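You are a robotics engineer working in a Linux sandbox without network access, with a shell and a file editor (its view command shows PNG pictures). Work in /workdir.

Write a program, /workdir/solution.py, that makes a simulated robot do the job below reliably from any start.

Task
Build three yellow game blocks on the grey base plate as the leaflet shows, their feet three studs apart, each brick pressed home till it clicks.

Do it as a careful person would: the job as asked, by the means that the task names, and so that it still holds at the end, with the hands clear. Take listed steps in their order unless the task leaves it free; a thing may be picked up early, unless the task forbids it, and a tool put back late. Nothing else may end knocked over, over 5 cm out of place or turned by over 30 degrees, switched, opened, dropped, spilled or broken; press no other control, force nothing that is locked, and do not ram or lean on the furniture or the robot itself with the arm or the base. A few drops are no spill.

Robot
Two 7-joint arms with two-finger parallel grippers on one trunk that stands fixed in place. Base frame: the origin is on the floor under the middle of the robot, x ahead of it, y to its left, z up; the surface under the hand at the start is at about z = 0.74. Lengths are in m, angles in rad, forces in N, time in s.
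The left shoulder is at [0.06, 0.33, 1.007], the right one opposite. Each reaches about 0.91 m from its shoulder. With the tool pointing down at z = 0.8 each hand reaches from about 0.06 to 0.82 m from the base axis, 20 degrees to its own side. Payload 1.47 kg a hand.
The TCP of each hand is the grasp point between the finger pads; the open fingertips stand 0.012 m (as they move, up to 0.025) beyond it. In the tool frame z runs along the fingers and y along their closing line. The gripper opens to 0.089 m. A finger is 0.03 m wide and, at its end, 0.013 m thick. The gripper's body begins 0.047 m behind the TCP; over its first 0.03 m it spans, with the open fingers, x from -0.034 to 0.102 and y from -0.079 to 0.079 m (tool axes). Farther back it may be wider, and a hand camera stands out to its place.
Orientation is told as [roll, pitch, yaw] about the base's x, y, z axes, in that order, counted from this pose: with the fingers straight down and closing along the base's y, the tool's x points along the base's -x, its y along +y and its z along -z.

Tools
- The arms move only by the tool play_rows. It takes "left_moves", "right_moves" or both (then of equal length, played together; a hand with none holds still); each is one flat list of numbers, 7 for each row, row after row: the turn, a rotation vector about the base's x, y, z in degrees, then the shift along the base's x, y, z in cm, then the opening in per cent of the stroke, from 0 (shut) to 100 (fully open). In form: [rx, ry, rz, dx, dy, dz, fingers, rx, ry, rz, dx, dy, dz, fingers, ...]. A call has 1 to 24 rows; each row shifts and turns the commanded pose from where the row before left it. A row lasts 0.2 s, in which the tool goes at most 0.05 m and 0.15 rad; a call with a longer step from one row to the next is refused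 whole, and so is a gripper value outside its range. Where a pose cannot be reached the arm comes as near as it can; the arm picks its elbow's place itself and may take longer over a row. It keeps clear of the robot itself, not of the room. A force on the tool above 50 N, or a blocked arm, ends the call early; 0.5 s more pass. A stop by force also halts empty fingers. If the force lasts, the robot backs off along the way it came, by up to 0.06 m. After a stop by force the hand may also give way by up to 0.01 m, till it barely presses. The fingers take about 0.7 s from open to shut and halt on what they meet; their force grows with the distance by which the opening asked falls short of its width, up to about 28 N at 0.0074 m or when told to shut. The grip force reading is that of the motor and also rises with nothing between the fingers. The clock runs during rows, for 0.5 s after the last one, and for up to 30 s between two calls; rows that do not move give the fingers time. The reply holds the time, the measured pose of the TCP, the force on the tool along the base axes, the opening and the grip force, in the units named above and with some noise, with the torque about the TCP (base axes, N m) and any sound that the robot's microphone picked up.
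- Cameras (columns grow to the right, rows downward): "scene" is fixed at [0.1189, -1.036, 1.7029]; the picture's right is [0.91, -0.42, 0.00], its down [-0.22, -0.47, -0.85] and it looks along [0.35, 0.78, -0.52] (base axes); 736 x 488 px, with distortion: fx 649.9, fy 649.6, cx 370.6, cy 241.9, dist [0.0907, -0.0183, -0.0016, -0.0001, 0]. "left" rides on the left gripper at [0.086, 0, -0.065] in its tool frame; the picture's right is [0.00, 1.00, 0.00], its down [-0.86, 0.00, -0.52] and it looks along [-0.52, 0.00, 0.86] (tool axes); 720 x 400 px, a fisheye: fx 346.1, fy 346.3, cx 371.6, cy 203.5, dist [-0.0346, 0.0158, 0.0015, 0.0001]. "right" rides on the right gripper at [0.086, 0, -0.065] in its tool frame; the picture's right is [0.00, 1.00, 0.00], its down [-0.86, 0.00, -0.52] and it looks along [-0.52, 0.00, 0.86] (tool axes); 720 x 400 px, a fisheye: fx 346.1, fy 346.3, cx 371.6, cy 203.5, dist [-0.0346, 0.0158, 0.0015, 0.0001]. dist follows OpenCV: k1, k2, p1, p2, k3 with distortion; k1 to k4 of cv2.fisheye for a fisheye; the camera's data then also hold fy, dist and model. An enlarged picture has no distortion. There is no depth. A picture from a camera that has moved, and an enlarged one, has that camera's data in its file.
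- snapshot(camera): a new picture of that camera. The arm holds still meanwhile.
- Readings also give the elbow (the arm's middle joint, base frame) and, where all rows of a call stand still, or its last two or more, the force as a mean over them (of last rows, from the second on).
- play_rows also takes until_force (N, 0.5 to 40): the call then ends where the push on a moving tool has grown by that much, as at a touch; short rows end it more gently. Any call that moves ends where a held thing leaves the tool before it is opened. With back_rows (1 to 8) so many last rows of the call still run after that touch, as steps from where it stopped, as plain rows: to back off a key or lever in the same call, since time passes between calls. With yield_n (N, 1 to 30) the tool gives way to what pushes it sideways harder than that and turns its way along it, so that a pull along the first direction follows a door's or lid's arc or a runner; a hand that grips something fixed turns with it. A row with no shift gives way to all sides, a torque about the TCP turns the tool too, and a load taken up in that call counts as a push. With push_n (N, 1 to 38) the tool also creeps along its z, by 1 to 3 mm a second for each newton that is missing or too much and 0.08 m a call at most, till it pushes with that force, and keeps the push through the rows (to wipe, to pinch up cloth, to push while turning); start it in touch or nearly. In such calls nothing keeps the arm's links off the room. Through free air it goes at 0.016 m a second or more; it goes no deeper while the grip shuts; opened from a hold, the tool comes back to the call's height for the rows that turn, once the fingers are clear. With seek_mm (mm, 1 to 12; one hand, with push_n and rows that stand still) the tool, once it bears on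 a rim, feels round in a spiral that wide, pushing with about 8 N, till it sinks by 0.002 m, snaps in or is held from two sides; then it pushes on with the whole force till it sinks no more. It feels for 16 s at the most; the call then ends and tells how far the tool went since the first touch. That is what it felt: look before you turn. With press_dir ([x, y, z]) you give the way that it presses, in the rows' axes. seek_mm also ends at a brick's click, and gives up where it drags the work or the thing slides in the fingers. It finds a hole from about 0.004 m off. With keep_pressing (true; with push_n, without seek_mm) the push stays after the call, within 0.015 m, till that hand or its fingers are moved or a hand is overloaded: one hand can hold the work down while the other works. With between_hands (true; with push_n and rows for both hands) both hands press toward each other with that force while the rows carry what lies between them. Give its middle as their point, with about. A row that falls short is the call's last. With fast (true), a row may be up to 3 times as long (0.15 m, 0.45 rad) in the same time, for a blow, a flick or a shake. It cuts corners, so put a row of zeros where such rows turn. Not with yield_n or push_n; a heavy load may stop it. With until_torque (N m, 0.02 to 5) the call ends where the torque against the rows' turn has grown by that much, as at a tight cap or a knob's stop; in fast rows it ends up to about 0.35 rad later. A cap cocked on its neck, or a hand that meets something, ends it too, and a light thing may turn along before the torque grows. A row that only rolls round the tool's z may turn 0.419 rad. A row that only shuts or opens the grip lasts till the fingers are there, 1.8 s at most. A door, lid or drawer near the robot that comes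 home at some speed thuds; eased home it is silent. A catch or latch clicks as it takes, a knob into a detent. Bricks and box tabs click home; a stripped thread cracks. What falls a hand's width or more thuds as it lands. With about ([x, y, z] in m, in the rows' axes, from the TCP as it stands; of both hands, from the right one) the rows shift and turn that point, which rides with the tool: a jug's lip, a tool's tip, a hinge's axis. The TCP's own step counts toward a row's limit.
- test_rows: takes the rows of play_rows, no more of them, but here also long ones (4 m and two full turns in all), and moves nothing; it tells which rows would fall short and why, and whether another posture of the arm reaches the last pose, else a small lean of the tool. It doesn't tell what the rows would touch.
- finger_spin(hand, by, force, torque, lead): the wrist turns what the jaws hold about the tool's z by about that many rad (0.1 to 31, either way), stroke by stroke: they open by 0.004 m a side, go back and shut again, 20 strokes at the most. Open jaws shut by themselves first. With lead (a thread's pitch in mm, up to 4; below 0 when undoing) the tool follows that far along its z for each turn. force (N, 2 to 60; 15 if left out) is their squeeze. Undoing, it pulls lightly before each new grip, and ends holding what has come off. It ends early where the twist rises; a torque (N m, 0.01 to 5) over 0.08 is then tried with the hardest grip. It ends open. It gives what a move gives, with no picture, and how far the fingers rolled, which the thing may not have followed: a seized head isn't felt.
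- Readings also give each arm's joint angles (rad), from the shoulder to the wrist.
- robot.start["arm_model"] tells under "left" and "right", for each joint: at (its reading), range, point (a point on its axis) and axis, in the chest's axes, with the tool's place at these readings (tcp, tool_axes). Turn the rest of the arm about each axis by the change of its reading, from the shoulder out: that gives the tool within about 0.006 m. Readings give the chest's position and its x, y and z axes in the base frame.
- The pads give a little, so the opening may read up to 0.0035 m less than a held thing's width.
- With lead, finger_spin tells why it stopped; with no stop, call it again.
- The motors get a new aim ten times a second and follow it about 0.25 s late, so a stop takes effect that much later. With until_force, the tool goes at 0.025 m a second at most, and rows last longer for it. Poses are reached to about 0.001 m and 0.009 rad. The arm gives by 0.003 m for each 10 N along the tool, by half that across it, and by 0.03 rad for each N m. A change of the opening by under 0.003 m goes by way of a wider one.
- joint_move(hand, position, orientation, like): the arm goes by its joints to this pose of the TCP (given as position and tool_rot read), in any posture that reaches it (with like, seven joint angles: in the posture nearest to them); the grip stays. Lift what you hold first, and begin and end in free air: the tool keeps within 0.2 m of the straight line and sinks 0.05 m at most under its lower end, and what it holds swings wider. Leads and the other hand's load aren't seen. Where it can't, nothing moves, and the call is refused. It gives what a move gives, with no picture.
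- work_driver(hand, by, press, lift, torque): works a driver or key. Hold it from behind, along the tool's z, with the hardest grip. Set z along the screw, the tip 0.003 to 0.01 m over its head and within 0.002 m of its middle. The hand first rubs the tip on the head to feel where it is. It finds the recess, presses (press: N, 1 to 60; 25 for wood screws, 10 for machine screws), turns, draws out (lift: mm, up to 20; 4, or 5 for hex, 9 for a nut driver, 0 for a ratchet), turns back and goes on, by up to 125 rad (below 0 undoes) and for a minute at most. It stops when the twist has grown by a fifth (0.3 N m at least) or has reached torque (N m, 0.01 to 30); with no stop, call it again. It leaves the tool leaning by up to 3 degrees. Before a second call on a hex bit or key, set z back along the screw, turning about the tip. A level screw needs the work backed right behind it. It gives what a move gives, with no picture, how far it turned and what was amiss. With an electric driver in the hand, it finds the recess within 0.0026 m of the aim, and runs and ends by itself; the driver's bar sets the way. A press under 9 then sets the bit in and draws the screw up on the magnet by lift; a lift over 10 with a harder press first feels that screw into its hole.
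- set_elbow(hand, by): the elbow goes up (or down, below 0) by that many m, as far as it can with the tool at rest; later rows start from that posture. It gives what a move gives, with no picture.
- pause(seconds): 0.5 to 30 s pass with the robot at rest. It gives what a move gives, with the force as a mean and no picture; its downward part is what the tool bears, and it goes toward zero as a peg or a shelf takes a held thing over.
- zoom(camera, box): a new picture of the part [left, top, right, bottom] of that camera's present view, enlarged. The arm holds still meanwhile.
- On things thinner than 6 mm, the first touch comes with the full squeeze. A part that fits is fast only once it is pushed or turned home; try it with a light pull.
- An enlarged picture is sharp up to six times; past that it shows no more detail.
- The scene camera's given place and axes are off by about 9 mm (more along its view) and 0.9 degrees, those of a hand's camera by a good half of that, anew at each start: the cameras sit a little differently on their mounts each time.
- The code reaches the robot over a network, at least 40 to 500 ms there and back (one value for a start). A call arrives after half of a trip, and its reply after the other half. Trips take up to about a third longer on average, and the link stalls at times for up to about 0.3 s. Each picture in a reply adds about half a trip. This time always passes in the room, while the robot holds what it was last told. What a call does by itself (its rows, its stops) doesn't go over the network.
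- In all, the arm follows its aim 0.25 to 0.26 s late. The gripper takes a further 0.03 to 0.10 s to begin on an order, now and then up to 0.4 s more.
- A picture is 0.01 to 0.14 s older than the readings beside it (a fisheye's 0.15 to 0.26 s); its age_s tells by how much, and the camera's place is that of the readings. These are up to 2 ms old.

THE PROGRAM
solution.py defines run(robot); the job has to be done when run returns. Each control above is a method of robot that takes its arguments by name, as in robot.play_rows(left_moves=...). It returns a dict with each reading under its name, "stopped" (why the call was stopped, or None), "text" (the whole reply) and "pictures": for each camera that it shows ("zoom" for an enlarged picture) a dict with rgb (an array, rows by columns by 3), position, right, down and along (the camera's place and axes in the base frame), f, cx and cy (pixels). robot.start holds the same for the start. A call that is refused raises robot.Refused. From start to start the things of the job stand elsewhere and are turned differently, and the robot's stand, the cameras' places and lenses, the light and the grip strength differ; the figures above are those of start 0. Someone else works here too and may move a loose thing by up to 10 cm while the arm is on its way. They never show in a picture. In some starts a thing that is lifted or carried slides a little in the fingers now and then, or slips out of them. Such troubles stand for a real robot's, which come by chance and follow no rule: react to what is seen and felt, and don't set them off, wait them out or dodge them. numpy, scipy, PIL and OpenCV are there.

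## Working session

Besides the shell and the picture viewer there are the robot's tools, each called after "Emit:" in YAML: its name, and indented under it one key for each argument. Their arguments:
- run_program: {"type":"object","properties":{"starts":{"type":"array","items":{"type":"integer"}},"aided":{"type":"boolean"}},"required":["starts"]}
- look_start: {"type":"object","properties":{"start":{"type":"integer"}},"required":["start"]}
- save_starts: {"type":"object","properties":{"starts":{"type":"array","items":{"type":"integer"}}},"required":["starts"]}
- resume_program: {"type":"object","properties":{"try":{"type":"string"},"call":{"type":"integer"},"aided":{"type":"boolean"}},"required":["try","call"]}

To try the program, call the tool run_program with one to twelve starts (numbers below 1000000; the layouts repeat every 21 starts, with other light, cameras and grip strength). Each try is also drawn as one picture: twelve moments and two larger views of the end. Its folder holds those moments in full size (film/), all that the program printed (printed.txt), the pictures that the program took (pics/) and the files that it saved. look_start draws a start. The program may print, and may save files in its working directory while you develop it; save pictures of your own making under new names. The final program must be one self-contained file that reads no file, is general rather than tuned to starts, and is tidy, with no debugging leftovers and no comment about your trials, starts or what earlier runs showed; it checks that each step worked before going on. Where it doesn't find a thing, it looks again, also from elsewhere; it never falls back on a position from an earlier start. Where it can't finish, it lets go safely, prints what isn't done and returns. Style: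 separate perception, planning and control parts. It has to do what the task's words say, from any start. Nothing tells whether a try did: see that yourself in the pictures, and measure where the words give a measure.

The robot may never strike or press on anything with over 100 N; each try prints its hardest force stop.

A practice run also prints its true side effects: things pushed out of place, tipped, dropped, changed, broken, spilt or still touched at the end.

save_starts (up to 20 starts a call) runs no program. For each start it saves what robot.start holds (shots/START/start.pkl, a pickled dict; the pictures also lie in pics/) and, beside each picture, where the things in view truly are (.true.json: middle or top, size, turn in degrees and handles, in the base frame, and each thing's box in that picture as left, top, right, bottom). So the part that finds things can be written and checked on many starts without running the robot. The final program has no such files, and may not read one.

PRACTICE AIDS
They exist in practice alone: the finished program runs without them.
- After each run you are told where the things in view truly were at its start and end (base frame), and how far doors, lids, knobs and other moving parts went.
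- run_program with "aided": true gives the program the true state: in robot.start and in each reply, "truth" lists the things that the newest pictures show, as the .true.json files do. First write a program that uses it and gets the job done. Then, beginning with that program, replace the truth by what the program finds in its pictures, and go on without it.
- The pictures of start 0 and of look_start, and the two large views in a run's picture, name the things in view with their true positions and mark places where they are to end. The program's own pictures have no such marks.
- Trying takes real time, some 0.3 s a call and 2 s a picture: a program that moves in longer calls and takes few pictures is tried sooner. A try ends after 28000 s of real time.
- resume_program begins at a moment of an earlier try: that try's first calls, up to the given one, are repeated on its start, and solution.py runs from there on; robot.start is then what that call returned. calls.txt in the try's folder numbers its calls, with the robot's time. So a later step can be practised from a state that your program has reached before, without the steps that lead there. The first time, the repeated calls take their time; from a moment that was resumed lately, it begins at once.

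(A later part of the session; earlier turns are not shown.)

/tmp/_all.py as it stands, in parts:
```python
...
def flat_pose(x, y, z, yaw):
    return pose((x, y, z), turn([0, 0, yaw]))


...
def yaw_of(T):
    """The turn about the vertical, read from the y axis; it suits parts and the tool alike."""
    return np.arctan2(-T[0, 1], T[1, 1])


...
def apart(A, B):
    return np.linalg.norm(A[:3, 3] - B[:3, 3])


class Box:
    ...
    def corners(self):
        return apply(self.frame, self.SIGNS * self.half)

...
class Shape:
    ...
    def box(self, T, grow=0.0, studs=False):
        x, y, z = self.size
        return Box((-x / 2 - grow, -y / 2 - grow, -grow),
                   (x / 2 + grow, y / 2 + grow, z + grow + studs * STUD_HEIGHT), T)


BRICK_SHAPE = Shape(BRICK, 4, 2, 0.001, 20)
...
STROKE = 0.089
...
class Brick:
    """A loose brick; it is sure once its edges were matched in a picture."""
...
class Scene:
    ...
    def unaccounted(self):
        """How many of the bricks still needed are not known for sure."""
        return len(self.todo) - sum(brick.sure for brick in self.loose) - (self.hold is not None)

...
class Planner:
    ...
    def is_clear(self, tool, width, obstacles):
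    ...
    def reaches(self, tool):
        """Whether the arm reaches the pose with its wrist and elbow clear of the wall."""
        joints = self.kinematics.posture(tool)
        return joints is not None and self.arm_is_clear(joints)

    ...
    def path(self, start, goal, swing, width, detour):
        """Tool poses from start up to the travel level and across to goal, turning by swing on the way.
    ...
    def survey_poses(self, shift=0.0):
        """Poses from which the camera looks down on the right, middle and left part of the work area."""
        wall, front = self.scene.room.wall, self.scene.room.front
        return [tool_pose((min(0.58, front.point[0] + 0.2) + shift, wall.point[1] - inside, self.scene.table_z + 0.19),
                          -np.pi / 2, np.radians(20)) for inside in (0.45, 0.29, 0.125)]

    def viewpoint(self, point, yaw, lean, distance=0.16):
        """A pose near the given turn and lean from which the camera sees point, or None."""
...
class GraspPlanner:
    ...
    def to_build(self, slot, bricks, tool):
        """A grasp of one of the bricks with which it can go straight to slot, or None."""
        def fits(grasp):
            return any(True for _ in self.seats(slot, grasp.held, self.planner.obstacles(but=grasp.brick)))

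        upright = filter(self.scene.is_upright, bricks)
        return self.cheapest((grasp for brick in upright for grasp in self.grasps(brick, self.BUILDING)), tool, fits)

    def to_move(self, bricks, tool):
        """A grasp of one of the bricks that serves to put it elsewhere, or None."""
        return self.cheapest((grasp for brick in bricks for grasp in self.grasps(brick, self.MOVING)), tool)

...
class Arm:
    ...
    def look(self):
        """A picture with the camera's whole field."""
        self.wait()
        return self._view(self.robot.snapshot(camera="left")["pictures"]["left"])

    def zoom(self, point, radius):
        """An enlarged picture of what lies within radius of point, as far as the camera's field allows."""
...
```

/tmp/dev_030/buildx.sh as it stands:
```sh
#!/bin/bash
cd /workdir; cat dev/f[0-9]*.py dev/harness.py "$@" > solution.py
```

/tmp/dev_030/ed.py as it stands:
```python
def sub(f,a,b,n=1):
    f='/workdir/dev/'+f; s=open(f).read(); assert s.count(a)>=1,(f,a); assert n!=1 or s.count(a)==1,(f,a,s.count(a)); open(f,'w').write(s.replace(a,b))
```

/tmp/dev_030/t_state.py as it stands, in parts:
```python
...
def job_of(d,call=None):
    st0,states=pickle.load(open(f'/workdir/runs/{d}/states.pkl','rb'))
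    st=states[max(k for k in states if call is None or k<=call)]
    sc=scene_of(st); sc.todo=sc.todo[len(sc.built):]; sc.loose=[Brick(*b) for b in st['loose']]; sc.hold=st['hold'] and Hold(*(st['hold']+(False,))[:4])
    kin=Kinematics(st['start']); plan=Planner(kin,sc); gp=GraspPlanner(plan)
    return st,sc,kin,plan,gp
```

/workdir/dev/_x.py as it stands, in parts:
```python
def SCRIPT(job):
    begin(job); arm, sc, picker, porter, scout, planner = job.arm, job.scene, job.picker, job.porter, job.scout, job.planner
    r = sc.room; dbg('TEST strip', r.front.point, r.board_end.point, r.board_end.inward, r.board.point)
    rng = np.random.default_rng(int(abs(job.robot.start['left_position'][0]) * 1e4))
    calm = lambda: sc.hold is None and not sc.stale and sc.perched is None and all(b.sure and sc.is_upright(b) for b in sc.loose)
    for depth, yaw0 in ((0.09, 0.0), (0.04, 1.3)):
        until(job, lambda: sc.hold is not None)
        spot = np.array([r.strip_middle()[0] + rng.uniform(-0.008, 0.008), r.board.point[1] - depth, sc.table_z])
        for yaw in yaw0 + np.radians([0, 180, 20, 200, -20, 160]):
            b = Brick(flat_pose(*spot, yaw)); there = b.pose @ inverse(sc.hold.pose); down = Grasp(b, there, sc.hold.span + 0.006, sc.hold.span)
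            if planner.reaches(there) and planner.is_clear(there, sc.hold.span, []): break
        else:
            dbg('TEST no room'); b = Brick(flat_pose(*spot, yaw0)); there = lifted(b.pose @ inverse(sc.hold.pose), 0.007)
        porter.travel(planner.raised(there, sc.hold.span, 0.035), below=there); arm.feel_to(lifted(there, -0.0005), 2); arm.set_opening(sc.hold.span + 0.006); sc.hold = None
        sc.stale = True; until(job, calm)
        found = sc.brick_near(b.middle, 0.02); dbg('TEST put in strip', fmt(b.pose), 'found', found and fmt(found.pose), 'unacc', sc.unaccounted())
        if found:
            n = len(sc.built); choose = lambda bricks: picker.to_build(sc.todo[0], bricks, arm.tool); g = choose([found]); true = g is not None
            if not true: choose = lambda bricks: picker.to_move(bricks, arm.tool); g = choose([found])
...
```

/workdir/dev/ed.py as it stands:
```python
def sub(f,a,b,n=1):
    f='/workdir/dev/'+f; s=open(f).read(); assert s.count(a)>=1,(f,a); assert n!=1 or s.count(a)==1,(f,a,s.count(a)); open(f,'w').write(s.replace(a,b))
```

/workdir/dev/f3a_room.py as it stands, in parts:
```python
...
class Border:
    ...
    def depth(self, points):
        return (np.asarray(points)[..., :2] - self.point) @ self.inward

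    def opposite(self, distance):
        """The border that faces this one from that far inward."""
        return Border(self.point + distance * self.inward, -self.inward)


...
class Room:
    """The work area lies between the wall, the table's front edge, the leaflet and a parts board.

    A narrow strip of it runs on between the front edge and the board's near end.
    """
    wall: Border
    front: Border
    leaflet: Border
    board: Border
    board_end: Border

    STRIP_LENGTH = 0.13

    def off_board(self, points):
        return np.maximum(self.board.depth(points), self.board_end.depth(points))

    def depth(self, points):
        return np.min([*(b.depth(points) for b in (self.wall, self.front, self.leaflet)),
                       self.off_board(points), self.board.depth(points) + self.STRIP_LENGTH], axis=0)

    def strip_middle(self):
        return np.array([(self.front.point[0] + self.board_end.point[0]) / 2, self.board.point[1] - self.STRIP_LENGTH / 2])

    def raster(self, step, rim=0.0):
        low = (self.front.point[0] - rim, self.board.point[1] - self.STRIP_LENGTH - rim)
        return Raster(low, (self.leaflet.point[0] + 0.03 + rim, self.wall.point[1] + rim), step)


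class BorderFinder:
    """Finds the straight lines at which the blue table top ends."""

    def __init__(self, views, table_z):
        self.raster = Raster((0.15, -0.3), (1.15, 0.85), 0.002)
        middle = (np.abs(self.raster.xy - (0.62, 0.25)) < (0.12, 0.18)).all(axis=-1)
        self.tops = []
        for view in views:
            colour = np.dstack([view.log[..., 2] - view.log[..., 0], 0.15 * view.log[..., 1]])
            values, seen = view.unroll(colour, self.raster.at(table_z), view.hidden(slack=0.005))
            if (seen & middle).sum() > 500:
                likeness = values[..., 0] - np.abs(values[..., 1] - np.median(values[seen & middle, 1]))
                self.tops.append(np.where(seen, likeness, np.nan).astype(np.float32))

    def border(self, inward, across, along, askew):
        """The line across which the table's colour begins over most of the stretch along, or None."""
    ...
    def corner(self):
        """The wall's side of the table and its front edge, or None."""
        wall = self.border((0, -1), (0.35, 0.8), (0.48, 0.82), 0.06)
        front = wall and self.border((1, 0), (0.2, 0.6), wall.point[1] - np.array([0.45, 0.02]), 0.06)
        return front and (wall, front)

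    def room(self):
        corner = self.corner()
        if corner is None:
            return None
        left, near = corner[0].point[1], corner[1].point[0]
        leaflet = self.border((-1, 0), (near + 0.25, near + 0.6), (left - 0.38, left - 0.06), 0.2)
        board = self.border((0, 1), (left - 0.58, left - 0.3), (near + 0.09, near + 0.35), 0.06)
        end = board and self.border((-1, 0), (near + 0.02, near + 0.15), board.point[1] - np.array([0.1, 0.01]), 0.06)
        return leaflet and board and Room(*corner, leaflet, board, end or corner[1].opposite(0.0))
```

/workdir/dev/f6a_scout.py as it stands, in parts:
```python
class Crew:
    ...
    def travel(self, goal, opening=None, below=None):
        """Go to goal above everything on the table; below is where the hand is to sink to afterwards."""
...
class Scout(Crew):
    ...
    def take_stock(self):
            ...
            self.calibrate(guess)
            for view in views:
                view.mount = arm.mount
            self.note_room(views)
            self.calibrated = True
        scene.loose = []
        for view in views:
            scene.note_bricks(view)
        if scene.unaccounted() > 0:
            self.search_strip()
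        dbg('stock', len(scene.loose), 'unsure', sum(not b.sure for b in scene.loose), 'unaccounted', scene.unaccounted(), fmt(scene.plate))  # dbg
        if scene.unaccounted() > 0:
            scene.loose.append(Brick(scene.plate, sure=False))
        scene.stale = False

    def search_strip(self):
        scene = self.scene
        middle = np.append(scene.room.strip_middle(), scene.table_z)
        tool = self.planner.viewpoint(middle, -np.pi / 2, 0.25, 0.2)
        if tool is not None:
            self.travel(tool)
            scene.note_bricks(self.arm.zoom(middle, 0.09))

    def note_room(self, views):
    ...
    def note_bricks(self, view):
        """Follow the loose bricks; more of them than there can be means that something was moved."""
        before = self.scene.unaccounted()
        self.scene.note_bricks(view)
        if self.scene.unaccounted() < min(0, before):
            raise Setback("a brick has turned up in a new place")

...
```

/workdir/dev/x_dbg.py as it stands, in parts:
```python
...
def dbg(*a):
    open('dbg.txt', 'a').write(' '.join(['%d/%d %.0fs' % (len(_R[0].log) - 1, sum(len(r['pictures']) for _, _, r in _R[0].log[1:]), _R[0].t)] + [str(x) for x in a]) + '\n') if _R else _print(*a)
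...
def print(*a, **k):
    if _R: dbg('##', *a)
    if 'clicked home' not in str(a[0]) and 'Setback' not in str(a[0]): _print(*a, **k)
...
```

Emit:
run_program:
  starts: [14,2]
  aided: true

```text
start 14: the program ran to its end; ended at 90 s after 55 calls; force stops 0; side effects: none; picture: runs/031_start14/film.png
truly, at the start (base frame, m): grey base plate middle [0.484, 0.207, 0.742], turned -86.0 degrees; yellow two-by-four brick middle [0.693, 0.178, 0.746], turned 105.0 degrees; yellow two-by-four brick middle [0.628, 0.14, 0.746], turned -34.0 degrees; yellow two-by-four brick middle [0.519, 0.352, 0.746], turned 180.0 degrees; yellow two-by-four brick middle [0.609, 0.262, 0.746], turned -106.0 degrees; yellow two-by-four brick middle [0.731, 0.273, 0.746], turned 28.0 degrees; yellow two-by-four brick middle [0.432, 0.016, 0.746], turned -10.0 degrees; yellow two-by-four brick middle [0.494, 0.05, 0.746], turned 37.0 degrees; yellow two-by-four brick middle [0.759, 0.317, 0.746], turned 14.0 degrees; yellow two-by-four brick middle [0.735, 0.079, 0.746], turned -69.0 degrees; yellow two-by-four brick middle [0.45, 0.376, 0.746], turned -80.0 degrees; yellow two-by-four brick middle [0.554, 0.174, 0.746], turned 137.0 degrees; yellow two-by-four brick middle [0.68, 0.286, 0.746], turned -18.0 degrees; yellow two-by-four brick middle [0.705, 0.344, 0.746], turned 104.0 degrees; yellow two-by-four brick middle [0.429, 0.159, 0.746], turned -91.0 degrees; yellow two-by-four brick middle [0.414, 0.2, 0.746], turned -180.0 degrees
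truly, at the end (base frame, m): grey base plate middle [0.484, 0.207, 0.742], turned -86.0 degrees; yellow two-by-four brick middle [0.693, 0.178, 0.746], turned 105.0 degrees; yellow two-by-four brick middle [0.628, 0.14, 0.746], turned -34.0 degrees; yellow two-by-four brick middle [0.519, 0.352, 0.746], turned 180.0 degrees; yellow two-by-four brick middle [0.609, 0.262, 0.746], turned -106.0 degrees; yellow two-by-four brick middle [0.731, 0.273, 0.746], turned 28.0 degrees; yellow two-by-four brick middle [0.432, 0.016, 0.746], turned -10.0 degrees; yellow two-by-four brick middle [0.494, 0.05, 0.746], turned 37.0 degrees; yellow two-by-four brick middle [0.759, 0.317, 0.746], turned 14.0 degrees; yellow two-by-four brick middle [0.735, 0.079, 0.746], turned -69.0 degrees; yellow two-by-four brick middle [0.45, 0.376, 0.746], turned -80.0 degrees; yellow two-by-four brick middle [0.554, 0.174, 0.746], turned 137.0 degrees; yellow two-by-four brick middle [0.68, 0.286, 0.746], turned -18.0 degrees; yellow two-by-four brick middle [0.705, 0.344, 0.746], turned 104.0 degrees; yellow two-by-four brick middle [0.429, 0.159, 0.746], turned -91.0 degrees; yellow two-by-four brick middle [0.414, 0.2, 0.746], turned -180.0 degrees
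CRASH lf.locate_plate(guess)
    ~~~~~~~~~~~~~~~~~^^^^^^^
  File "solution.py", line 1800, in locate_plate
    guesses = [scene.plate] * (apart(scene.plate, guess) < 0.015)
              ~~~~~~~~~~~~~~^~~~~~~~~~~~~~~~~~~~~~~~~~~~~~~~~~~~~
TypeError: can't multiply sequence by non-int of type 'numpy.bool'

start 2: the program ran to its end; ended at 138 s after 77 calls; force stops 0; side effects: none; picture: runs/031_start2/film.png
truly, at the start (base frame, m): grey base plate middle [0.653, 0.266, 0.742], turned -68.0 degrees; yellow two-by-four brick middle [0.484, 0.436, 0.746], turned -121.0 degrees; yellow two-by-four brick middle [0.585, 0.153, 0.746], turned 177.0 degrees; yellow two-by-four brick middle [0.673, 0.462, 0.746], turned 153.0 degrees; yellow two-by-four brick middle [0.564, 0.199, 0.746], turned -127.0 degrees; yellow two-by-four brick middle [0.541, 0.277, 0.746], turned 38.0 degrees; yellow two-by-four brick middle [0.507, 0.2, 0.746], turned 104.0 degrees; yellow two-by-four brick middle [0.711, 0.105, 0.746], turned 75.0 degrees; yellow two-by-four brick middle [0.789, 0.126, 0.746], turned 135.0 degrees; yellow two-by-four brick middle [0.732, 0.387, 0.746], turned -34.0 degrees; yellow two-by-four brick middle [0.762, 0.253, 0.746], turned -23.0 degrees; yellow two-by-four brick middle [0.63, 0.422, 0.746], turned 99.0 degrees; yellow two-by-four brick middle [0.776, 0.448, 0.746], turned -102.0 degrees; yellow two-by-four brick middle [0.565, 0.458, 0.746], turned -27.0 degrees; yellow two-by-four brick middle [0.581, 0.389, 0.746], turned -116.0 degrees; yellow two-by-four brick middle [0.52, 0.149, 0.746], turned 176.0 degrees
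truly, at the end (base frame, m): grey base plate middle [0.653, 0.266, 0.742], turned -68.0 degrees; yellow two-by-four brick middle [0.484, 0.436, 0.746], turned -121.0 degrees; yellow two-by-four brick middle [0.585, 0.153, 0.746], turned 177.0 degrees; yellow two-by-four brick middle [0.673, 0.462, 0.746], turned 153.0 degrees; yellow two-by-four brick middle [0.564, 0.199, 0.746], turned -127.0 degrees; yellow two-by-four brick middle [0.541, 0.277, 0.746], turned 38.0 degrees; yellow two-by-four brick middle [0.507, 0.2, 0.746], turned 104.0 degrees; yellow two-by-four brick middle [0.711, 0.105, 0.746], turned 75.0 degrees; yellow two-by-four brick middle [0.789, 0.126, 0.746], turned 135.0 degrees; yellow two-by-four brick middle [0.732, 0.387, 0.746], turned -34.0 degrees; yellow two-by-four brick middle [0.762, 0.253, 0.746], turned -23.0 degrees; yellow two-by-four brick middle [0.63, 0.422, 0.746], turned 99.0 degrees; yellow two-by-four brick middle [0.776, 0.448, 0.746], turned -102.0 degrees; yellow two-by-four brick middle [0.565, 0.458, 0.746], turned -27.0 degrees; yellow two-by-four brick middle [0.581, 0.389, 0.746], turned -116.0 degrees; yellow two-by-four brick middle [0.48, -0.035, 0.746], turned 0.0 degrees
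CRASH lf.locate_plate(guess)
    ~~~~~~~~~~~~~~~~~^^^^^^^
  File "solution.py", line 1800, in locate_plate
    guesses = [scene.plate] * (apart(scene.plate, guess) < 0.015)
              ~~~~~~~~~~~~~~^~~~~~~~~~~~~~~~~~~~~~~~~~~~~~~~~~~~~
TypeError: can't multiply sequence by non-int of type 'numpy.bool'
```

```bash
cd /workdir; python3 - <<'E'
import sys; sys.path.insert(0,'dev')
from ed import sub
sub('f6a_scout.py','''            guesses = [scene.plate] * (apart(scene.plate, guess) < 0.015)
''','''            guesses = [scene.plate] if apart(scene.plate, guess) < 0.015 else []
''')
E
cut -c1-200 runs/031_start14/dbg.txt | head -14; cut -c1-200 runs/031_start2/dbg.txt | head -14
```

```text
34/9 54s cal 6 0.0002666306193684597 [-4.82 -0.05 -0.73][-0.36  0.86 -0.07] [485.44 206.71 739.63][ 0.    0.   93.82]
34/9 54s stock 17 unsure 1 unaccounted -1 [485.44 206.71 739.63][ 0.    0.   93.82]
34/9 54s TEST strip [0.4  0.24] [ 0.49 -0.05] [-1.    0.06] [0.62 0.01]
34/9 54s take True [415.91 199.74 739.63][0.   0.   1.98] tool [415.91 199.74 766.69][91.98  0.  ] 0.042 0.00
37/10 62s ## Setback a brick has turned up in a new place
55/14 90s Traceback (most recent call last):
  File "solution.py", line 2371, in run
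    SCRIPT(job) if SCRIPT else job.run() if st is None else (job.build(), job.finish())
    ~~~~~~^^^^^
  File "solution.py", line 2396, in SCRIPT
    until(job, lambda: sc.hold is not None)
    ~~~~~^^^^^^^^^^^^^^^^^^^^^^^^^^^^^^^^^^
  File "solution.py", line 2382, in until
    try: job.step()
34/9 57s cal 6 0.00023924023141128195 [ 4.23  1.26 -3.75][-0.32  0.07  0.4 ] [654.68 266.26 739.82][  0.     0.   111.89]
39/10 73s stock 15 unsure 1 unaccounted 1 [654.68 266.26 739.82][  0.     0.   111.89]
39/10 73s TEST strip [0.45 0.29] [0.52 0.  ] [-1.  0.] [0.67 0.06]
52/13 94s    found True [507.98 200.23 744.62] tilt 1
52/13 94s take True [520.2  149.66 739.82][-0.   -0.   -4.32] tool [520.2  149.66 766.89][85.68  0.  ] 0.042 0.00
59/14 108s    gripped 0.0317 27.9 [0.44 0.22 0.41]
60/15 108s    held q 0.72 [0.22 0.79 0.  ][-0.   -0.    0.04]
60/15 108s TEST no room
77/19 137s Traceback (most recent call last):
  File "solution.py", line 2371, in run
    SCRIPT(job) if SCRIPT else job.run() if st is None else (job.build(), job.finish())
    ~~~~~~^^^^^
  File "solution.py", line 2404, in SCRIPT
    sc.stale = True; until(job, calm)
```

```bash
cd /workdir; python3 - <<'E'
import sys; sys.path.insert(0,'dev')
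from ed import sub
sub('f3a_room.py','''    def strip_middle(self):
        return np.array([(self.front.point[0] + self.board_end.point[0]) / 2, self.board.point[1] - self.STRIP_LENGTH / 2])

''','')
sub('f3a_room.py','''    A narrow strip of it runs on between the front edge and the board's near end.
''','''    A narrow strip runs on between the front edge and the board's near end; it counts once it was seen.
''')
sub('f3a_room.py','''        end = board and self.border((-1, 0), (near + 0.02, near + 0.15), board.point[1] - np.array([0.1, 0.01]), 0.06)
        return leaflet and board and Room(*corner, leaflet, board, end or corner[1].opposite(0.0))
''','''        return leaflet and board and Room(*corner, leaflet, board, corner[1].opposite(0.0))

    def board_end(self, near, right):
        return self.border((-1, 0), (near + 0.02, near + 0.12), (right - 0.11, right - 0.01), 0.03)
''')
sub('f3a_room.py','''    """Finds the straight lines at which the blue table top ends."""

    def __init__(self, views, table_z):''','''    """Finds the straight lines at which the blue table top ends; around bare, it is mostly in plain sight."""

    def __init__(self, views, table_z, bare=(0.62, 0.25)):''')
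sub('f3a_room.py','self.raster.xy - (0.62, 0.25)','self.raster.xy - bare')
sub('f6a_scout.py','''        scene = self.scene
        middle = np.append(scene.room.strip_middle(), scene.table_z)
        tool = self.planner.viewpoint(middle, -np.pi / 2, 0.25, 0.2)
        if tool is not None:
            self.travel(tool)
            scene.note_bricks(self.arm.zoom(middle, 0.09))
''','''        """Look for bricks on the strip between the table's front edge and the board."""
        scene, room = self.scene, self.scene.room
        near, right = room.front.point[0], room.board.point[1]
        tool = self.planner.viewpoint(np.array([near + 0.04, right - 0.05, scene.table_z]), -np.pi / 2, 0.35, 0.2)
        if tool is not None:
            self.travel(tool, STROKE if scene.hold is None else None)
            view = self.arm.look()
            finder = BorderFinder([view], scene.table_z, (near + 0.13, right + 0.19))
            room.board_end = finder.board_end(near, right) or room.board_end
            dbg('   strip', room.board_end.point[0] - near, room.board_end.inward)  # dbg
            scene.note_bricks(view)
''')
sub('f6a_scout.py','''        if scene.unaccounted() > 0:
            self.search_strip()''','''        if scene.unaccounted() > 0 and self.surveys > 1:
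            self.search_strip()''')
sub('_x.py',"r.strip_middle()[0] + rng","r.front.point[0] + 0.033 + rng")
sub('_x.py',"if planner.reaches(there) and planner.is_clear(there, sc.hold.span, []): break","if planner.reaches(there): break")
sub('_x.py',"((0.09, 0.0), (0.04, 1.3))","((0.09, 1.57), (0.04, 1.1))")
sub('_x.py',"np.radians([0, 180, 20, 200, -20, 160])","np.radians([0, 180])")
E
./dev/buildx.sh dev/x_dbg.py dev/x_lib.py dev/_x.py; cat dev/fake.py | head -30; cat > dev/t_tmp.py <<'E'
from t_state import *
for d in ('030_start14','030_start9','030_start5','028_start21','028_start33'):
    st,sc,kin,plan,gp=job_of(d,80); r=sc.room; near,right=r.front.point[0],r.board.point[1]
    T=plan.viewpoint(np.array([near + 0.04, right - 0.05, sc.table_z]), -np.pi / 2, 0.35, 0.2)
    print(d,near,right,T is not None and (T[:3,3],np.degrees(yaw_of(T))))
    T0=plan.survey_poses()[0]
    for dep in (0.02,0.06,0.1):
      row=[]
      for x in (0.02,0.033,0.046):
        s=''
        for yaw in np.radians(range(0,180,20)):
            b=Brick(flat_pose(near+x,right-dep,sc.table_z,yaw)); sc.loose=[b]
            if r.depth(BRICK_SHAPE.box(b.pose).corners()).min()<0.001: s+=' '; continue
            s+='B' if gp.to_build(sc.todo[0],[b],T0) else '.' if gp.to_move([b],T0) else 'X'
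        row.append(s)
      print('  ',dep,' | '.join(row))
E
cd dev; python3 t_tmp.py
```

```text
"""kinematic dry run of the planner parts"""
from lib import *
for s in range(20):
    st=start(s); kin=Kinematics(st); scene=Scene(); plan=Planner(kin,scene)
    wall,front=BorderFinder([View(st['pictures']['left'],NOMINAL_MOUNT,STROKE)],0.74).corner()
    scene.room=Room(wall,front,Border(front.point+(0.42,0),np.array([-1.,0])),Border(wall.point-(0,0.46),np.array([0,1.])))
    T0=plan.survey_poses()[0]; q=kin.posture(T0); out=[]; t0=time.time()
    def go(T):
        global T0,q
        if T is None: out.append('N'); return
        legs=plan.route(T0,q,T,STROKE)
        if legs is None: out.append('X'); return
        for posture,poses in legs:
            if posture is not None: q=posture
            for P in poses: q=kin.approach(P,q)
        T0=T; out.append(str(len(legs)))
    for T in plan.survey_poses()[1:]: go(T)
    c=np.array([t for t in truth(s) if 'plate' in t['name']][0]['centre'])
    for yaw,lean in ((-100,-15),(-140,20),(-180,-15),(-220,25),(-260,-15),(-280,15)): go(plan.viewpoint(c,np.radians(yaw),np.radians(lean),0.19))
    for t in truth(s):
        if 'brick' in t['name']: go(plan.viewpoint(np.array(t['centre']),np.radians(np.random.uniform(-340,-20)),0))
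    print(s,''.join(out),round(time.time()-t0,1))
030_start14 0.3960000000000002 0.004000000000000226 (array([ 0.436, -0.07 ,  0.846]), np.float64(-90.0))
   0.02 ..BBBBB.. | ...BBB... | ....BB...
   0.06 ...BBBB.. | ....BB... | ....BB...
   0.1 ...BBBB.. | ....BB... | ....BB...
030_start9 0.44400000000000023 0.10400000000000022 (array([0.484, 0.03 , 0.847]), np.float64(-90.0))
   0.02 ..BBBBB.. | ...BBB... | ....BB...
   0.06 ...BBBB.. | ....BB... | ....BB...
   0.1 ...BBBB.. | ....BB... | ....BB...
030_start5 0.3940000000000002 0.05400000000000027 (array([ 0.434, -0.02 ,  0.846]), np.float64(-90.0))
   0.02 ..BBBBB.. | ...BBB... | ....BB...
   0.06 ...BBBB.. | ....BB... | ....BB...
   0.1 ...BBBB.. | ....BB... | ....BB...
028_start21 0.44400000000000023 0.004000000000000226 (array([ 0.484, -0.07 ,  0.846]), np.float64(-90.0))
   0.02 ..BBBBB.. | ...BBB... | ....BB...
   0.06 ...BBBB.. | ....BB... | ....BB...
   0.1 ...BBBB.. | ....BB... | ....BB...
028_start33 0.44600000000000023 0.05400000000000027 (array([ 0.486, -0.02 ,  0.846]), np.float64(-90.0))
   0.02 ..BBBBB.. | ...BBB... | ....BB...
   0.06 ...BBBB.. | ....BB... | ....BB...
   0.1 ...BBBB.. | ....BB... | ....BB...
```

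Emit:
run_program:
  starts: [14,2]
  aided: true

```text
start 14: the program ran to its end; ended at 1229 s after 710 calls; force stops 1, the hardest at 50 N; side effects: none; picture: runs/032_start14/film.png
truly, at the start (base frame, m): grey base plate middle [0.484, 0.207, 0.742], turned -86.0 degrees; yellow two-by-four brick middle [0.693, 0.178, 0.746], turned 105.0 degrees; yellow two-by-four brick middle [0.628, 0.14, 0.746], turned -34.0 degrees; yellow two-by-four brick middle [0.519, 0.352, 0.746], turned 180.0 degrees; yellow two-by-four brick middle [0.609, 0.262, 0.746], turned -106.0 degrees; yellow two-by-four brick middle [0.731, 0.273, 0.746], turned 28.0 degrees; yellow two-by-four brick middle [0.432, 0.016, 0.746], turned -10.0 degrees; yellow two-by-four brick middle [0.494, 0.05, 0.746], turned 37.0 degrees; yellow two-by-four brick middle [0.759, 0.317, 0.746], turned 14.0 degrees; yellow two-by-four brick middle [0.735, 0.079, 0.746], turned -69.0 degrees; yellow two-by-four brick middle [0.45, 0.376, 0.746], turned -80.0 degrees; yellow two-by-four brick middle [0.554, 0.174, 0.746], turned 137.0 degrees; yellow two-by-four brick middle [0.68, 0.286, 0.746], turned -18.0 degrees; yellow two-by-four brick middle [0.705, 0.344, 0.746], turned 104.0 degrees; yellow two-by-four brick middle [0.429, 0.159, 0.746], turned -91.0 degrees; yellow two-by-four brick middle [0.414, 0.2, 0.746], turned -180.0 degrees
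truly, at the end (base frame, m): grey base plate middle [0.485, 0.207, 0.742], turned -86.0 degrees; yellow two-by-four brick middle [0.693, 0.178, 0.746], turned 105.0 degrees; yellow two-by-four brick middle [0.625, 0.188, 0.746], turned 56.0 degrees; yellow two-by-four brick middle [0.519, 0.352, 0.746], turned 180.0 degrees; yellow two-by-four brick middle [0.609, 0.262, 0.746], turned -106.0 degrees; yellow two-by-four brick middle [0.731, 0.273, 0.746], turned 28.0 degrees; yellow two-by-four brick middle [0.451, 0.101, 0.746], turned -15.0 degrees; yellow two-by-four brick middle [0.532, 0.162, 0.746], turned 83.0 degrees; yellow two-by-four brick middle [0.759, 0.317, 0.746], turned 14.0 degrees; yellow two-by-four brick middle [0.735, 0.079, 0.746], turned -69.0 degrees; yellow two-by-four brick middle [0.556, 0.298, 0.746], turned 46.0 degrees; yellow two-by-four brick middle [0.555, 0.175, 0.746], turned 134.0 degrees; yellow two-by-four brick middle [0.68, 0.286, 0.746], turned -18.0 degrees; yellow two-by-four brick middle [0.705, 0.344, 0.746], turned 104.0 degrees; yellow two-by-four brick middle [0.485, 0.199, 0.749], turned 4.0 degrees; yellow two-by-four brick middle [0.48, 0.15, 0.749], turned -86.0 degrees
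TEST setback the fingers did not close on the brick as planned
TEST setback the fingers did not close on the brick as planned

start 2: the program ran to its end; ended at 1815 s after 962 calls; force stops 0; side effects: none; picture: runs/032_start2/film.png
truly, at the start (base frame, m): grey base plate middle [0.653, 0.266, 0.742], turned -68.0 degrees; yellow two-by-four brick middle [0.484, 0.436, 0.746], turned -121.0 degrees; yellow two-by-four brick middle [0.585, 0.153, 0.746], turned 177.0 degrees; yellow two-by-four brick middle [0.673, 0.462, 0.746], turned 153.0 degrees; yellow two-by-four brick middle [0.564, 0.199, 0.746], turned -127.0 degrees; yellow two-by-four brick middle [0.541, 0.277, 0.746], turned 38.0 degrees; yellow two-by-four brick middle [0.507, 0.2, 0.746], turned 104.0 degrees; yellow two-by-four brick middle [0.711, 0.105, 0.746], turned 75.0 degrees; yellow two-by-four brick middle [0.789, 0.126, 0.746], turned 135.0 degrees; yellow two-by-four brick middle [0.732, 0.387, 0.746], turned -34.0 degrees; yellow two-by-four brick middle [0.762, 0.253, 0.746], turned -23.0 degrees; yellow two-by-four brick middle [0.63, 0.422, 0.746], turned 99.0 degrees; yellow two-by-four brick middle [0.776, 0.448, 0.746], turned -102.0 degrees; yellow two-by-four brick middle [0.565, 0.458, 0.746], turned -27.0 degrees; yellow two-by-four brick middle [0.581, 0.389, 0.746], turned -116.0 degrees; yellow two-by-four brick middle [0.52, 0.149, 0.746], turned 176.0 degrees
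truly, at the end (base frame, m): grey base plate middle [0.65, 0.266, 0.742], turned -68.0 degrees; yellow two-by-four brick middle [0.585, 0.228, 0.746], turned -90.0 degrees; yellow two-by-four brick middle [0.585, 0.153, 0.746], turned 177.0 degrees; yellow two-by-four brick middle [0.515, 0.369, 0.746], turned -107.0 degrees; yellow two-by-four brick middle [0.653, 0.259, 0.749], turned -158.0 degrees; yellow two-by-four brick middle [0.541, 0.277, 0.746], turned 38.0 degrees; yellow two-by-four brick middle [0.507, 0.2, 0.746], turned 104.0 degrees; yellow two-by-four brick middle [0.652, 0.122, 0.746], turned -105.0 degrees; yellow two-by-four brick middle [0.789, 0.126, 0.746], turned 135.0 degrees; yellow two-by-four brick middle [0.732, 0.387, 0.746], turned -34.0 degrees; yellow two-by-four brick middle [0.664, 0.211, 0.749], turned 112.0 degrees; yellow two-by-four brick middle [0.63, 0.422, 0.746], turned 99.0 degrees; yellow two-by-four brick middle [0.776, 0.448, 0.746], turned -102.0 degrees; yellow two-by-four brick middle [0.565, 0.458, 0.746], turned -27.0 degrees; yellow two-by-four brick middle [0.582, 0.398, 0.746], turned -119.0 degrees; yellow two-by-four brick middle [0.489, 0.126, 0.756], turned 59.0 degrees
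TEST setback a brick has turned up in a new place
```

```bash
cd /workdir; for d in runs/032_*; do echo $d; grep -E "TEST|Setback|strip|Trace|stock" $d/dbg.txt | cut -c1-220 | head -50; done
```

```text
runs/032_start14
36/9 57s stock 15 unsure 0 unaccounted 0 [485.47 206.7  739.49][ 0.    0.   93.54]
36/9 57s TEST strip [0.4  0.24] [0.4  0.24] [-1. -0.] [0.62 0.01]
68/16 112s    strip 0.07200000000000006 [-1.  0.]
68/16 112s stock 15 unsure 0 unaccounted 0 [485.66 206.73 739.49][-0.    0.   93.53]
68/16 112s TEST put in strip [426.55 -84.   739.49][ 0.    0.   89.95] found [427.12 -82.85 739.49][-0.    0.   90.37] unacc 0
68/16 112s TEST grasp True Style(axis=0, offset=0.0, lean=0.0, skew=0.0, rise=0.0)
104/23 157s TEST built 1
134/29 200s stock 14 unsure 0 unaccounted 0 [485.63 206.89 739.49][-0.    0.   93.58]
134/29 200s TEST put in strip [423.7  -34.   739.49][ 0.    0.   63.03] found [424.63 -33.37 739.49][ 0.    0.   64.72] unacc 0
134/29 200s TEST grasp True Style(axis=0, offset=0.0, lean=0.0, skew=0.0, rise=0.0)
167/35 250s TEST built 1
192/39 293s TEST flip step 0 tilt 90 Style(axis=1, offset=-0.3, lean=np.float64(-0.6632251157578453), skew=np.float64(-0.20943951023931956), rise=0.0)
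219/43 341s TEST flip step 1 tilt 179 Style(axis=1, offset=-0.6, lean=np.float64(-0.13962634015954636), skew=np.float64(0.0), rise=0.0)
334/62 552s TEST righted True 4 211s [(1, 0.25, 60, 0), (1, -0.3, -38, 0), (1, -0.3, -38, 12), (1, -0.6, -8, 0)]
341/62 566s ## TEST setback the fingers did not close on the brick as planned
359/66 594s stock 13 unsure 0 unaccounted 0 [486.1  206.7  739.49][-0.    0.   93.52]
359/66 594s TEST righted True 0 27s []
382/70 639s TEST flip step 0 tilt 90 Style(axis=1, offset=-0.3, lean=np.float64(-0.6632251157578453), skew=np.float64(0.0), rise=0.0)
389/70 658s ## TEST setback the fingers did not close on the brick as planned
407/74 686s stock 13 unsure 0 unaccounted 0 [485.83 206.6  739.49][-0.    0.   93.52]
407/74 686s TEST righted True 0 28s []
432/78 735s TEST flip step 0 tilt 90 Style(axis=1, offset=0.25, lean=np.float64(1.0471975511965976), skew=np.float64(0.0), rise=0.0)
459/82 784s TEST flip step 1 tilt 179 Style(axis=1, offset=-0.6, lean=np.float64(-0.13962634015954636), skew=np.float64(0.0), rise=0.0)
503/89 869s ## Setback stopped in row 3 (left hand): the arm was blocked (forearm on something outside); the commanded pose is now the measured one
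508/89 876s ## Setback stopped in row 5 (left hand): the arm was blocked (forearm on something outside); the commanded pose is now the measured one
511/89 880s ## Setback a move was refused: it found no way there; nothing moved
530/94 909s    strip 0.07200000000000006 [-1.  0.]
530/94 909s stock 11 unsure 0 unaccounted 1 [486.1  206.87 739.49][-0.    0.   93.53]
569/102 987s ## Setback a brick has turned up in a new place
587/106 1012s stock 12 unsure 0 unaccounted 0 [486.23 206.8  739.49][-0.    0.   93.49]
650/117 1129s ## Setback the fingers did not close on the brick as planned
669/122 1158s    strip 0.07200000000000006 [-1.  0.]
669/122 1158s stock 13 unsure 1 unaccounted 1 [486.25 206.99 739.49][-0.    0.   93.54]
709/129 1229s TEST righted True 6 444s [(1, 0.25, 60, 0), (1, -0.3, -38, 0), (1, 0.45, 60, 0), (1, -0.3, -38, 12), (1, -0.6, -8, 0), (1, -0.66, 0, 0)]
runs/032_start2
34/9 57s stock 15 unsure 0 unaccounted 0 [654.69 266.31 739.6 ][  0.     0.   111.99]
34/9 57s TEST strip [0.45 0.29] [0.45 0.29] [-1. -0.] [0.67 0.06]
64/16 111s    strip 0.07200000000000001 [-1.  0.]
64/16 111s stock 15 unsure 0 unaccounted 0 [654.62 266.12 739.6 ][  0.    -0.   111.95]
64/16 111s TEST put in strip [479.46 -34.   739.6 ][ -0.    -0.   -90.05] found [479.61 -32.51 739.6 ][ 0.    0.   89.77] unacc 0
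64/16 111s TEST grasp True Style(axis=0, offset=0.0, lean=0.0, skew=0.0, rise=0.0)
95/22 156s TEST built 1
122/28 199s stock 14 unsure 0 unaccounted 0 [653.76 265.94 739.6 ][  0.    -0.   111.81]
122/28 199s TEST put in strip [475.55  16.   739.6 ][ 0.    0.   63.03] found [475.76  21.05 739.6 ][-0.   -0.   62.05] unacc 0
122/28 199s TEST grasp True Style(axis=0, offset=0.0, lean=0.0, skew=0.0, rise=0.0)
154/34 249s TEST built 1
166/35 272s ## TEST setback a brick has turned up in a new place
182/39 297s stock 12 unsure 0 unaccounted 0 [651.29 266.09 739.6 ][  0.    -0.   111.97]
227/47 384s TEST righted True 1 111s [(1, -0.6, -8, 0)]
250/51 430s TEST flip step 0 tilt 90 Style(axis=1, offset=-0.3, lean=np.float64(-0.6632251157578453), skew=np.float64(0.0), rise=0.0)
275/55 478s TEST flip step 1 tilt 180 Style(axis=1, offset=-0.6, lean=np.float64(-0.13962634015954636), skew=np.float64(0.0), rise=0.0)
476/92 876s TEST righted True 7 399s [(1, 0.25, 60, 0), (1, 0.45, 60, 0), (1, -0.3, -38, -12), (1, -0.3, -38, 0), (1, -0.3, -38, 0), (1, -0.3, -38, 12), (1, -0.6, -8, 0)]
503/96 930s TEST flip step 0 tilt 90 Style(axis=0, offset=0.45, lean=np.float64(1.0471975511965976), skew=np.float64(0.0), rise=0.0)
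528/100 978s TEST flip step 1 tilt 180 Style(axis=0, offset=-0.6, lean=np.float64(-0.13962634015954636), skew=np.float64(0.0), rise=0.0)
708/132 1334s TEST righted True 5 356s [(1, -0.3, -38, 0), (1, -0.3, -38, 12), (1, 0.25, 60, 0), (1, -0.3, -38, -12), (1, -0.6, -8, 0)]
733/136 1385s TEST flip step 0 tilt 90 Style(axis=1, offset=-0.3, lean=np.float64(-0.6632251157578453), skew=np.float64(0.20943951023931956), rise=0.0)
756/140 1432s TEST flip step 1 tilt 180 Style(axis=1, offset=-0.6, lean=np.float64(-0.13962634015954636), skew=np.float64(0.0), rise=0.0)
776/144 1475s ## Setback a brick has turned up in a new place
790/148 1496s stock 12 unsure 0 unaccounted 0 [651.44 266.25 739.6 ][  0.  -0. 112.]
795/149 1507s ## Setback a brick has turned up in a new place
811/153 1531s stock 12 unsure 0 unaccounted 0 [651.54 265.93 739.6 ][  0.    -0.   111.98]
907/170 1723s ## Setback the fingers did not close on the brick as planned
926/175 1754s    strip 0.07200000000000001 [-1.  0.]
926/175 1754s stock 13 unsure 1 unaccounted 1 [651.39 266.45 739.6 ][  0.    -0.   111.98]
944/178 1787s ## Setback the fingers did not close on the brick as planned
962/182 1814s stock 13 unsure 0 unaccounted 0 [651.32 266.29 739.6 ][  0.  -0. 112.]
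962/182 1814s TEST righted True 5 382s [(1, 0.25, 60, 0), (1, -0.3, -38, 0), (1, -0.3, -38, -12), (1, -0.6, -8, 0), (1, -0.66, 0, 0)]
```

```bash
cd /workdir; for d in runs/032_*; do echo $d; awk -F'[/ ]' '$1>167' $d/dbg.txt | grep -E "found|move \[|gripped|put down|Setback|TEST (ri|se)" | sed -E 's/put down .*\] (True|False) tool/down/; s/ +/ /g; s/gripped ([0-9.]+) .*/g \1/' | cut -d' ' -f1,3- | cut -c1-75 | paste - - - - | cut -c1-260 | head -32; done
```

```text
runs/032_start14
172/35 g 0.0159	172/35 down [607.67 126.89 767.04][-133.81 60. ]	192/39 found True [629.27 148.54 755.32] tilt 90	192/39 move [644.27 163.27 768.19][-135.53 -8. ] 0.016 0.026 0.33
199/39 g 0.0155	199/39 down [633.56 153.6 775.77][-135.4 60. ]	219/43 found True [633.72 155.44 746.07] tilt 179	230/46 found True [633.75 155.4 746.18] tilt 180
230/46 move [620.36 142.17 767.72][-135.35 60. ] 0.016 0.026 1.55	237/46 g 0.0155	237/46 down [609.17 163.05 771.55][-45.37 -38. ]	255/50 found True [639.26 132.61 746.24] tilt 178
255/50 move [629.82 142.28 770.81][-45.67 -38. ] 0.016 0.026 1.52	261/50 g 0.0163	261/50 down [607.29 127.65 767.04][-135.55 60. ]	281/54 found True [639.57 159.13 746.89] tilt 173
281/54 move [632.13 147.85 770.78][ 56.57 -38. ] 0.016 0.033 1.61	286/54 g 0.0159	286/54 down [611.9 144.7 767.04][-123.51 60. ]	307/58 found True [625.78 166.7 755.62] tilt 90
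307/58 move [638.56 185.48 768.46][-124.24 -8. ] 0.016 0.026 0.33	314/58 g 0.0144	314/58 down [624.09 183.2 775.82][-124.29 60. ]	334/62 found True [625.92 187.77 744.38] tilt 2
334/62 TEST righted True 4 211s [(1, 0.25, 60, 0), (1, -0.3, -38, 0), (1, -	334/62 move [435.94 33.68 767.43][81.75 60. ] 0.032 0.042 1.77	341/62 g 0.0001	341/62 ## TEST setback the fingers did not close on the brick as planned
359/66 TEST righted True 0 27s []	359/66 move [505.88 61.07 770.83][-141.96 -38. ] 0.016 0.026 1.52	364/66 g 0.0159	364/66 down [536.85 82.32 767.04][38.05 60. ]
382/70 found True [512.74 64.61 755.25] tilt 90	382/70 move [497.39 52.94 770.82][37.24 0. ] 0.016 0.026 0.56	389/70 g 0.0	389/70 ## TEST setback the fingers did not close on the brick as planned
407/74 TEST righted True 0 28s []	407/74 move [454.24 358.77 767.64][-80.04 60. ] 0.016 0.026 1.55	414/74 g 0.0157	414/74 down [479.69 340.17 771.53][-170.01 -38. ]
432/78 found True [453.25 336.21 755.57] tilt 90	432/78 move [432.45 333.18 768.36][ 8.29 -8. ] 0.016 0.026 0.32	439/78 g 0.0159	439/78 down [456.48 332.67 775.7 ][-81.77 60. ]
459/82 found True [455.63 337.72 746.31] tilt 179	470/85 found True [455.7 337.96 746.05] tilt 179	470/85 move [458.19 319.31 767.53][-82.41 60. ] 0.016 0.026 1.56	477/85 g 0.0161
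477/85 down [479.68 339.12 771.54][-172.51 -38. ]	495/89 found True [438.2 332.63 746.21] tilt 179	495/89 move [451.59 334.42 770.9 ][-172.36 -38. ] 0.016 0.026 1.53	500/89 g 0.0157
500/89 down [439.97 315.12 767.04][-127.52 60. ]	503/89 ## Setback stopped in row 3 (left hand): the arm was blocked (forear	508/89 ## Setback stopped in row 5 (left hand): the arm was blocked (forear	511/89 ## Setback a move was refused: it found no way there
530/94 down [534.7 84.52 767.04][44.73 60. ]	549/98 found True [556.22 175.24 744.36] tilt 0	560/101 found True [502.24 51.93 746.53] tilt 180	560/101 move [520.09 69.69 768.08][44.86 60. ] 0.016 0.026 1.59
565/101 g 0.0162	565/101 down [498.51 83.64 777.83][-45.25 -38. ]	569/102 ## Setback a brick has turned up in a new place	587/106 down [580.84 295.98 777.83][179.96 -38. ]
616/113 found True [537.24 295.87 746.23] tilt 180	616/113 move [550.45 298.68 770.95][-167.99 -38. ] 0.016 0.032 1.64	623/113 g 0.0162	623/113 down [541.63 273.9 767.04][-123.04 60. ]
643/117 found True [556.97 296.19 755.77] tilt 90	643/117 move [570.22 314.63 768.6 ][-125.7 -8. ] 0.016 0.026 0.33	650/117 g 0.0	650/117 ## Setback the fingers did not close on the brick as planned
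682/125 found True [552.09 290.79 755.48] tilt 90	682/125 move [567.36 305.19 767.03][-136.68 0. ] 0.016 0.026 0.36	689/125 g 0.0125	689/125 down [556.36 296.34 775.56][-136.71 60. ]
709/129 found True [557.18 297.52 744.58] tilt 1	709/129 TEST righted True 6 444s [(1, 0.25, 60, 0), (1, -0.3, -38, 0), (1, 		
runs/032_start2
182/39 down [569. 243.02 771.64][-45.04 -38. ]	200/43 found True [588.36 223. 755.55] tilt 90	200/43 move [572.31 239.08 768.36][-45.04 -8. ] 0.016 0.026 0.33	207/43 g 0.0125
207/43 down [586. 222.63 775.91][-90.03 60. ]	227/47 found True [586.43 228.36 744.37] tilt 1	227/47 TEST righted True 1 111s [(1, -0.6, -8, 0)]	227/47 move [715.44 118.06 770.94][-104.2 -38. ] 0.016 0.026 1.52
233/47 g 0.0159	233/47 down [642.54 148.8 767.15][120.55 60. ]	250/51 found True [658.39 122.69 755.81] tilt 90	250/51 move [669.04 104.58 768.66][120.48 -8. ] 0.016 0.026 0.33
255/51 g 0.0157	255/51 down [654.27 128.93 775.85][120.61 60. ]	275/55 found True [655.77 123. 746.57] tilt 180	286/58 found True [655.6 123.03 746.49] tilt 180
286/58 move [646.13 139.29 768.11][120.2 60. ] 0.016 0.026 1.55	293/58 g 0.0154	293/58 down [662.18 149.22 771.65][-104.91 -38. ]	332/68 found True [650.87 106.91 746.33] tilt 179
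332/68 move [657.26 131.27 767.74][75.29 60. ] 0.016 0.026 1.59	339/68 g 0.0154	339/68 down [632.1 132.28 777.98][-14.73 -38. ]	358/72 found True [675.95 120.7 746.59] tilt 179
358/72 move [663.96 126.93 771.29][-27.45 -38. ] 0.016 0.032 1.63	364/72 g 0.0161	364/72 down [677.98 151.09 767.15][107.73 60. ]	382/76 found True [692.71 108.06 746.27] tilt 180
382/76 move [688.41 120.87 771.02][-71.47 -38. ] 0.016 0.026 1.52	387/76 g 0.0157	387/76 down [667.61 151.02 767.15][108.54 60. ]	405/80 found True [681.59 108.17 746.37] tilt 180
405/80 move [677.25 120.96 771.14][-71.25 -38. ] 0.016 0.026 1.67	410/80 g 0.0158	410/80 down [667.57 151.03 767.15][108.61 60. ]	428/84 found True [682.51 111.03 746.14] tilt 180
428/84 move [675.68 122.69 770.94][-59.63 -38. ] 0.016 0.032 1.63	433/84 g 0.0159	433/84 down [662.68 151.59 767.15][75.37 60. ]	451/88 found True [656.04 123.72 755.65] tilt 90
451/88 move [650.18 101.78 768.49][75.04 -8. ] 0.016 0.026 0.33	458/88 g 0.0155	458/88 down [656.88 129.28 775.93][75.04 60. ]	476/92 found True [653.67 122.03 744.49] tilt 0
476/92 TEST righted True 7 399s [(1, 0.25, 60, 0), (1, 0.45, 60, 0), (1, -0	476/92 move [666.25 445.49 767.54][-115.16 60. ] 0.032 0.042 1.77	483/92 g 0.032	483/92 down [534.33 372.61 770.14][-160.17 -24. ]
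503/96 found True [525.57 368.88 747.65] tilt 90	503/96 move [515.11 364.46 768.05][22.89 -8. ] 0.032 0.042 0.35	510/96 g 0.0316	510/96 down [521.46 353.07 767.15][-67.1 60. ]
528/100 found True [518.13 363.61 746.31] tilt 180	539/103 found True [518.16 363.56 746.44] tilt 180	539/103 move [530.6 368.84 771.2 ][-156.97 -38. ] 0.016 0.026 1.52	544/103 g 0.0156
544/103 down [506.13 341.51 767.15][-111.95 60. ]	564/107 found True [526.3 389.67 746.77] tilt 175	564/107 move [524. 376.36 770.88][ 80.16 -38. ] 0.016 0.033 1.62	571/107 g 0.0159
571/107 down [511.62 350.61 767.15][-99.79 60. ]	591/111 found True [520.94 396.88 746.32] tilt 179	591/111 move [517.45 378.39 767.69][-100.7 60. ] 0.016 0.026 1.57	599/111 g 0.0155
599/111 down [492.62 380.37 771.67][-10.6 -38. ]	643/121 found True [631.44 421.45 744.72] tilt 0	656/124 found True [533.86 373.4 746.62] tilt 179	656/124 move [546.34 368.22 771.15][157.48 -38. ] 0.016 0.032 1.62
661/124 g 0.016	661/124 down [526.01 321.8 767.15][-112.43 60. ]	681/128 found True [533.7 348.96 755.37] tilt 90	681/128 move [540.72 370.56 768.19][-108.02 -8. ] 0.016 0.026 0.33
688/128 g 0.0122	688/128 down [514.96 362.78 775.85][-107.85 60. ]	708/132 found True [516.21 368.97 744.66] tilt 0	708/132 TEST righted True 5 356s [(1, -0.3, -38, 0), (1, -0.3, -38, 12), (1
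708/132 move [534.48 151.12 770.94][-172.22 -38. ] 0.016 0.032 1.62	715/132 g 0.016	715/132 down [531.99 147.11 767.15][52.86 60. ]	733/136 found True [514.42 124.93 755.94] tilt 90
733/136 move [501.77 108.16 768.78][52.97 -8. ] 0.016 0.026 0.33	740/136 g 0.0157	740/136 down [508.04 118.71 775.86][53. 60.]	756/140 found True [504.87 114.59 746.16] tilt 180
767/143 found True [504.79 114.46 746.51] tilt 178	767/143 move [516.1 129.5 767.81][53.05 60. ] 0.016 0.026 1.55	772/143 g 0.0158	772/143 down [497.04 140.24 771.69][-36.9 -38. ]
776/144 ## Setback a brick has turned up in a new place	790/148 down [499.27 142.81 771.69][-45.13 -38. ]	795/149 ## Setback a brick has turned up in a new place	811/153 down [499.25 142.79 771.69][-45.07 -38. ]
852/162 found True [529.88 112.81 746.27] tilt 180	852/162 move [520.38 122.42 771.06][-45.36 -38. ] 0.016 0.026 1.52	858/162 g 0.0157	858/162 down [534.8 144.57 767.15][44.63 60. ]
875/166 found True [502.36 113.46 746.11] tilt 180	875/166 move [513.73 120.75 770.9 ][-147.31 -38. ] 0.016 0.032 1.62	880/166 g 0.016	880/166 down [493.81 111.65 767.15][-147.12 60. ]
900/170 found True [516.27 127.81 755.63] tilt 90	900/170 move [535.24 140.3 768.48][-146.63 -8. ] 0.016 0.026 0.33	907/170 g 0.0002	907/170 ## Setback the fingers did not close on the brick as planned
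939/178 found True [505.56 119.86 755.76] tilt 90	939/178 move [524.97 111.87 767.33][157.62 0. ] 0.016 0.026 0.36	944/178 g 0.0	944/178 ## Setback the fingers did not close on the brick as planned
962/182 TEST righted True 5 382s [(1, 0.25, 60, 0), (1, -0.3, -38, 0), (1, 			
```

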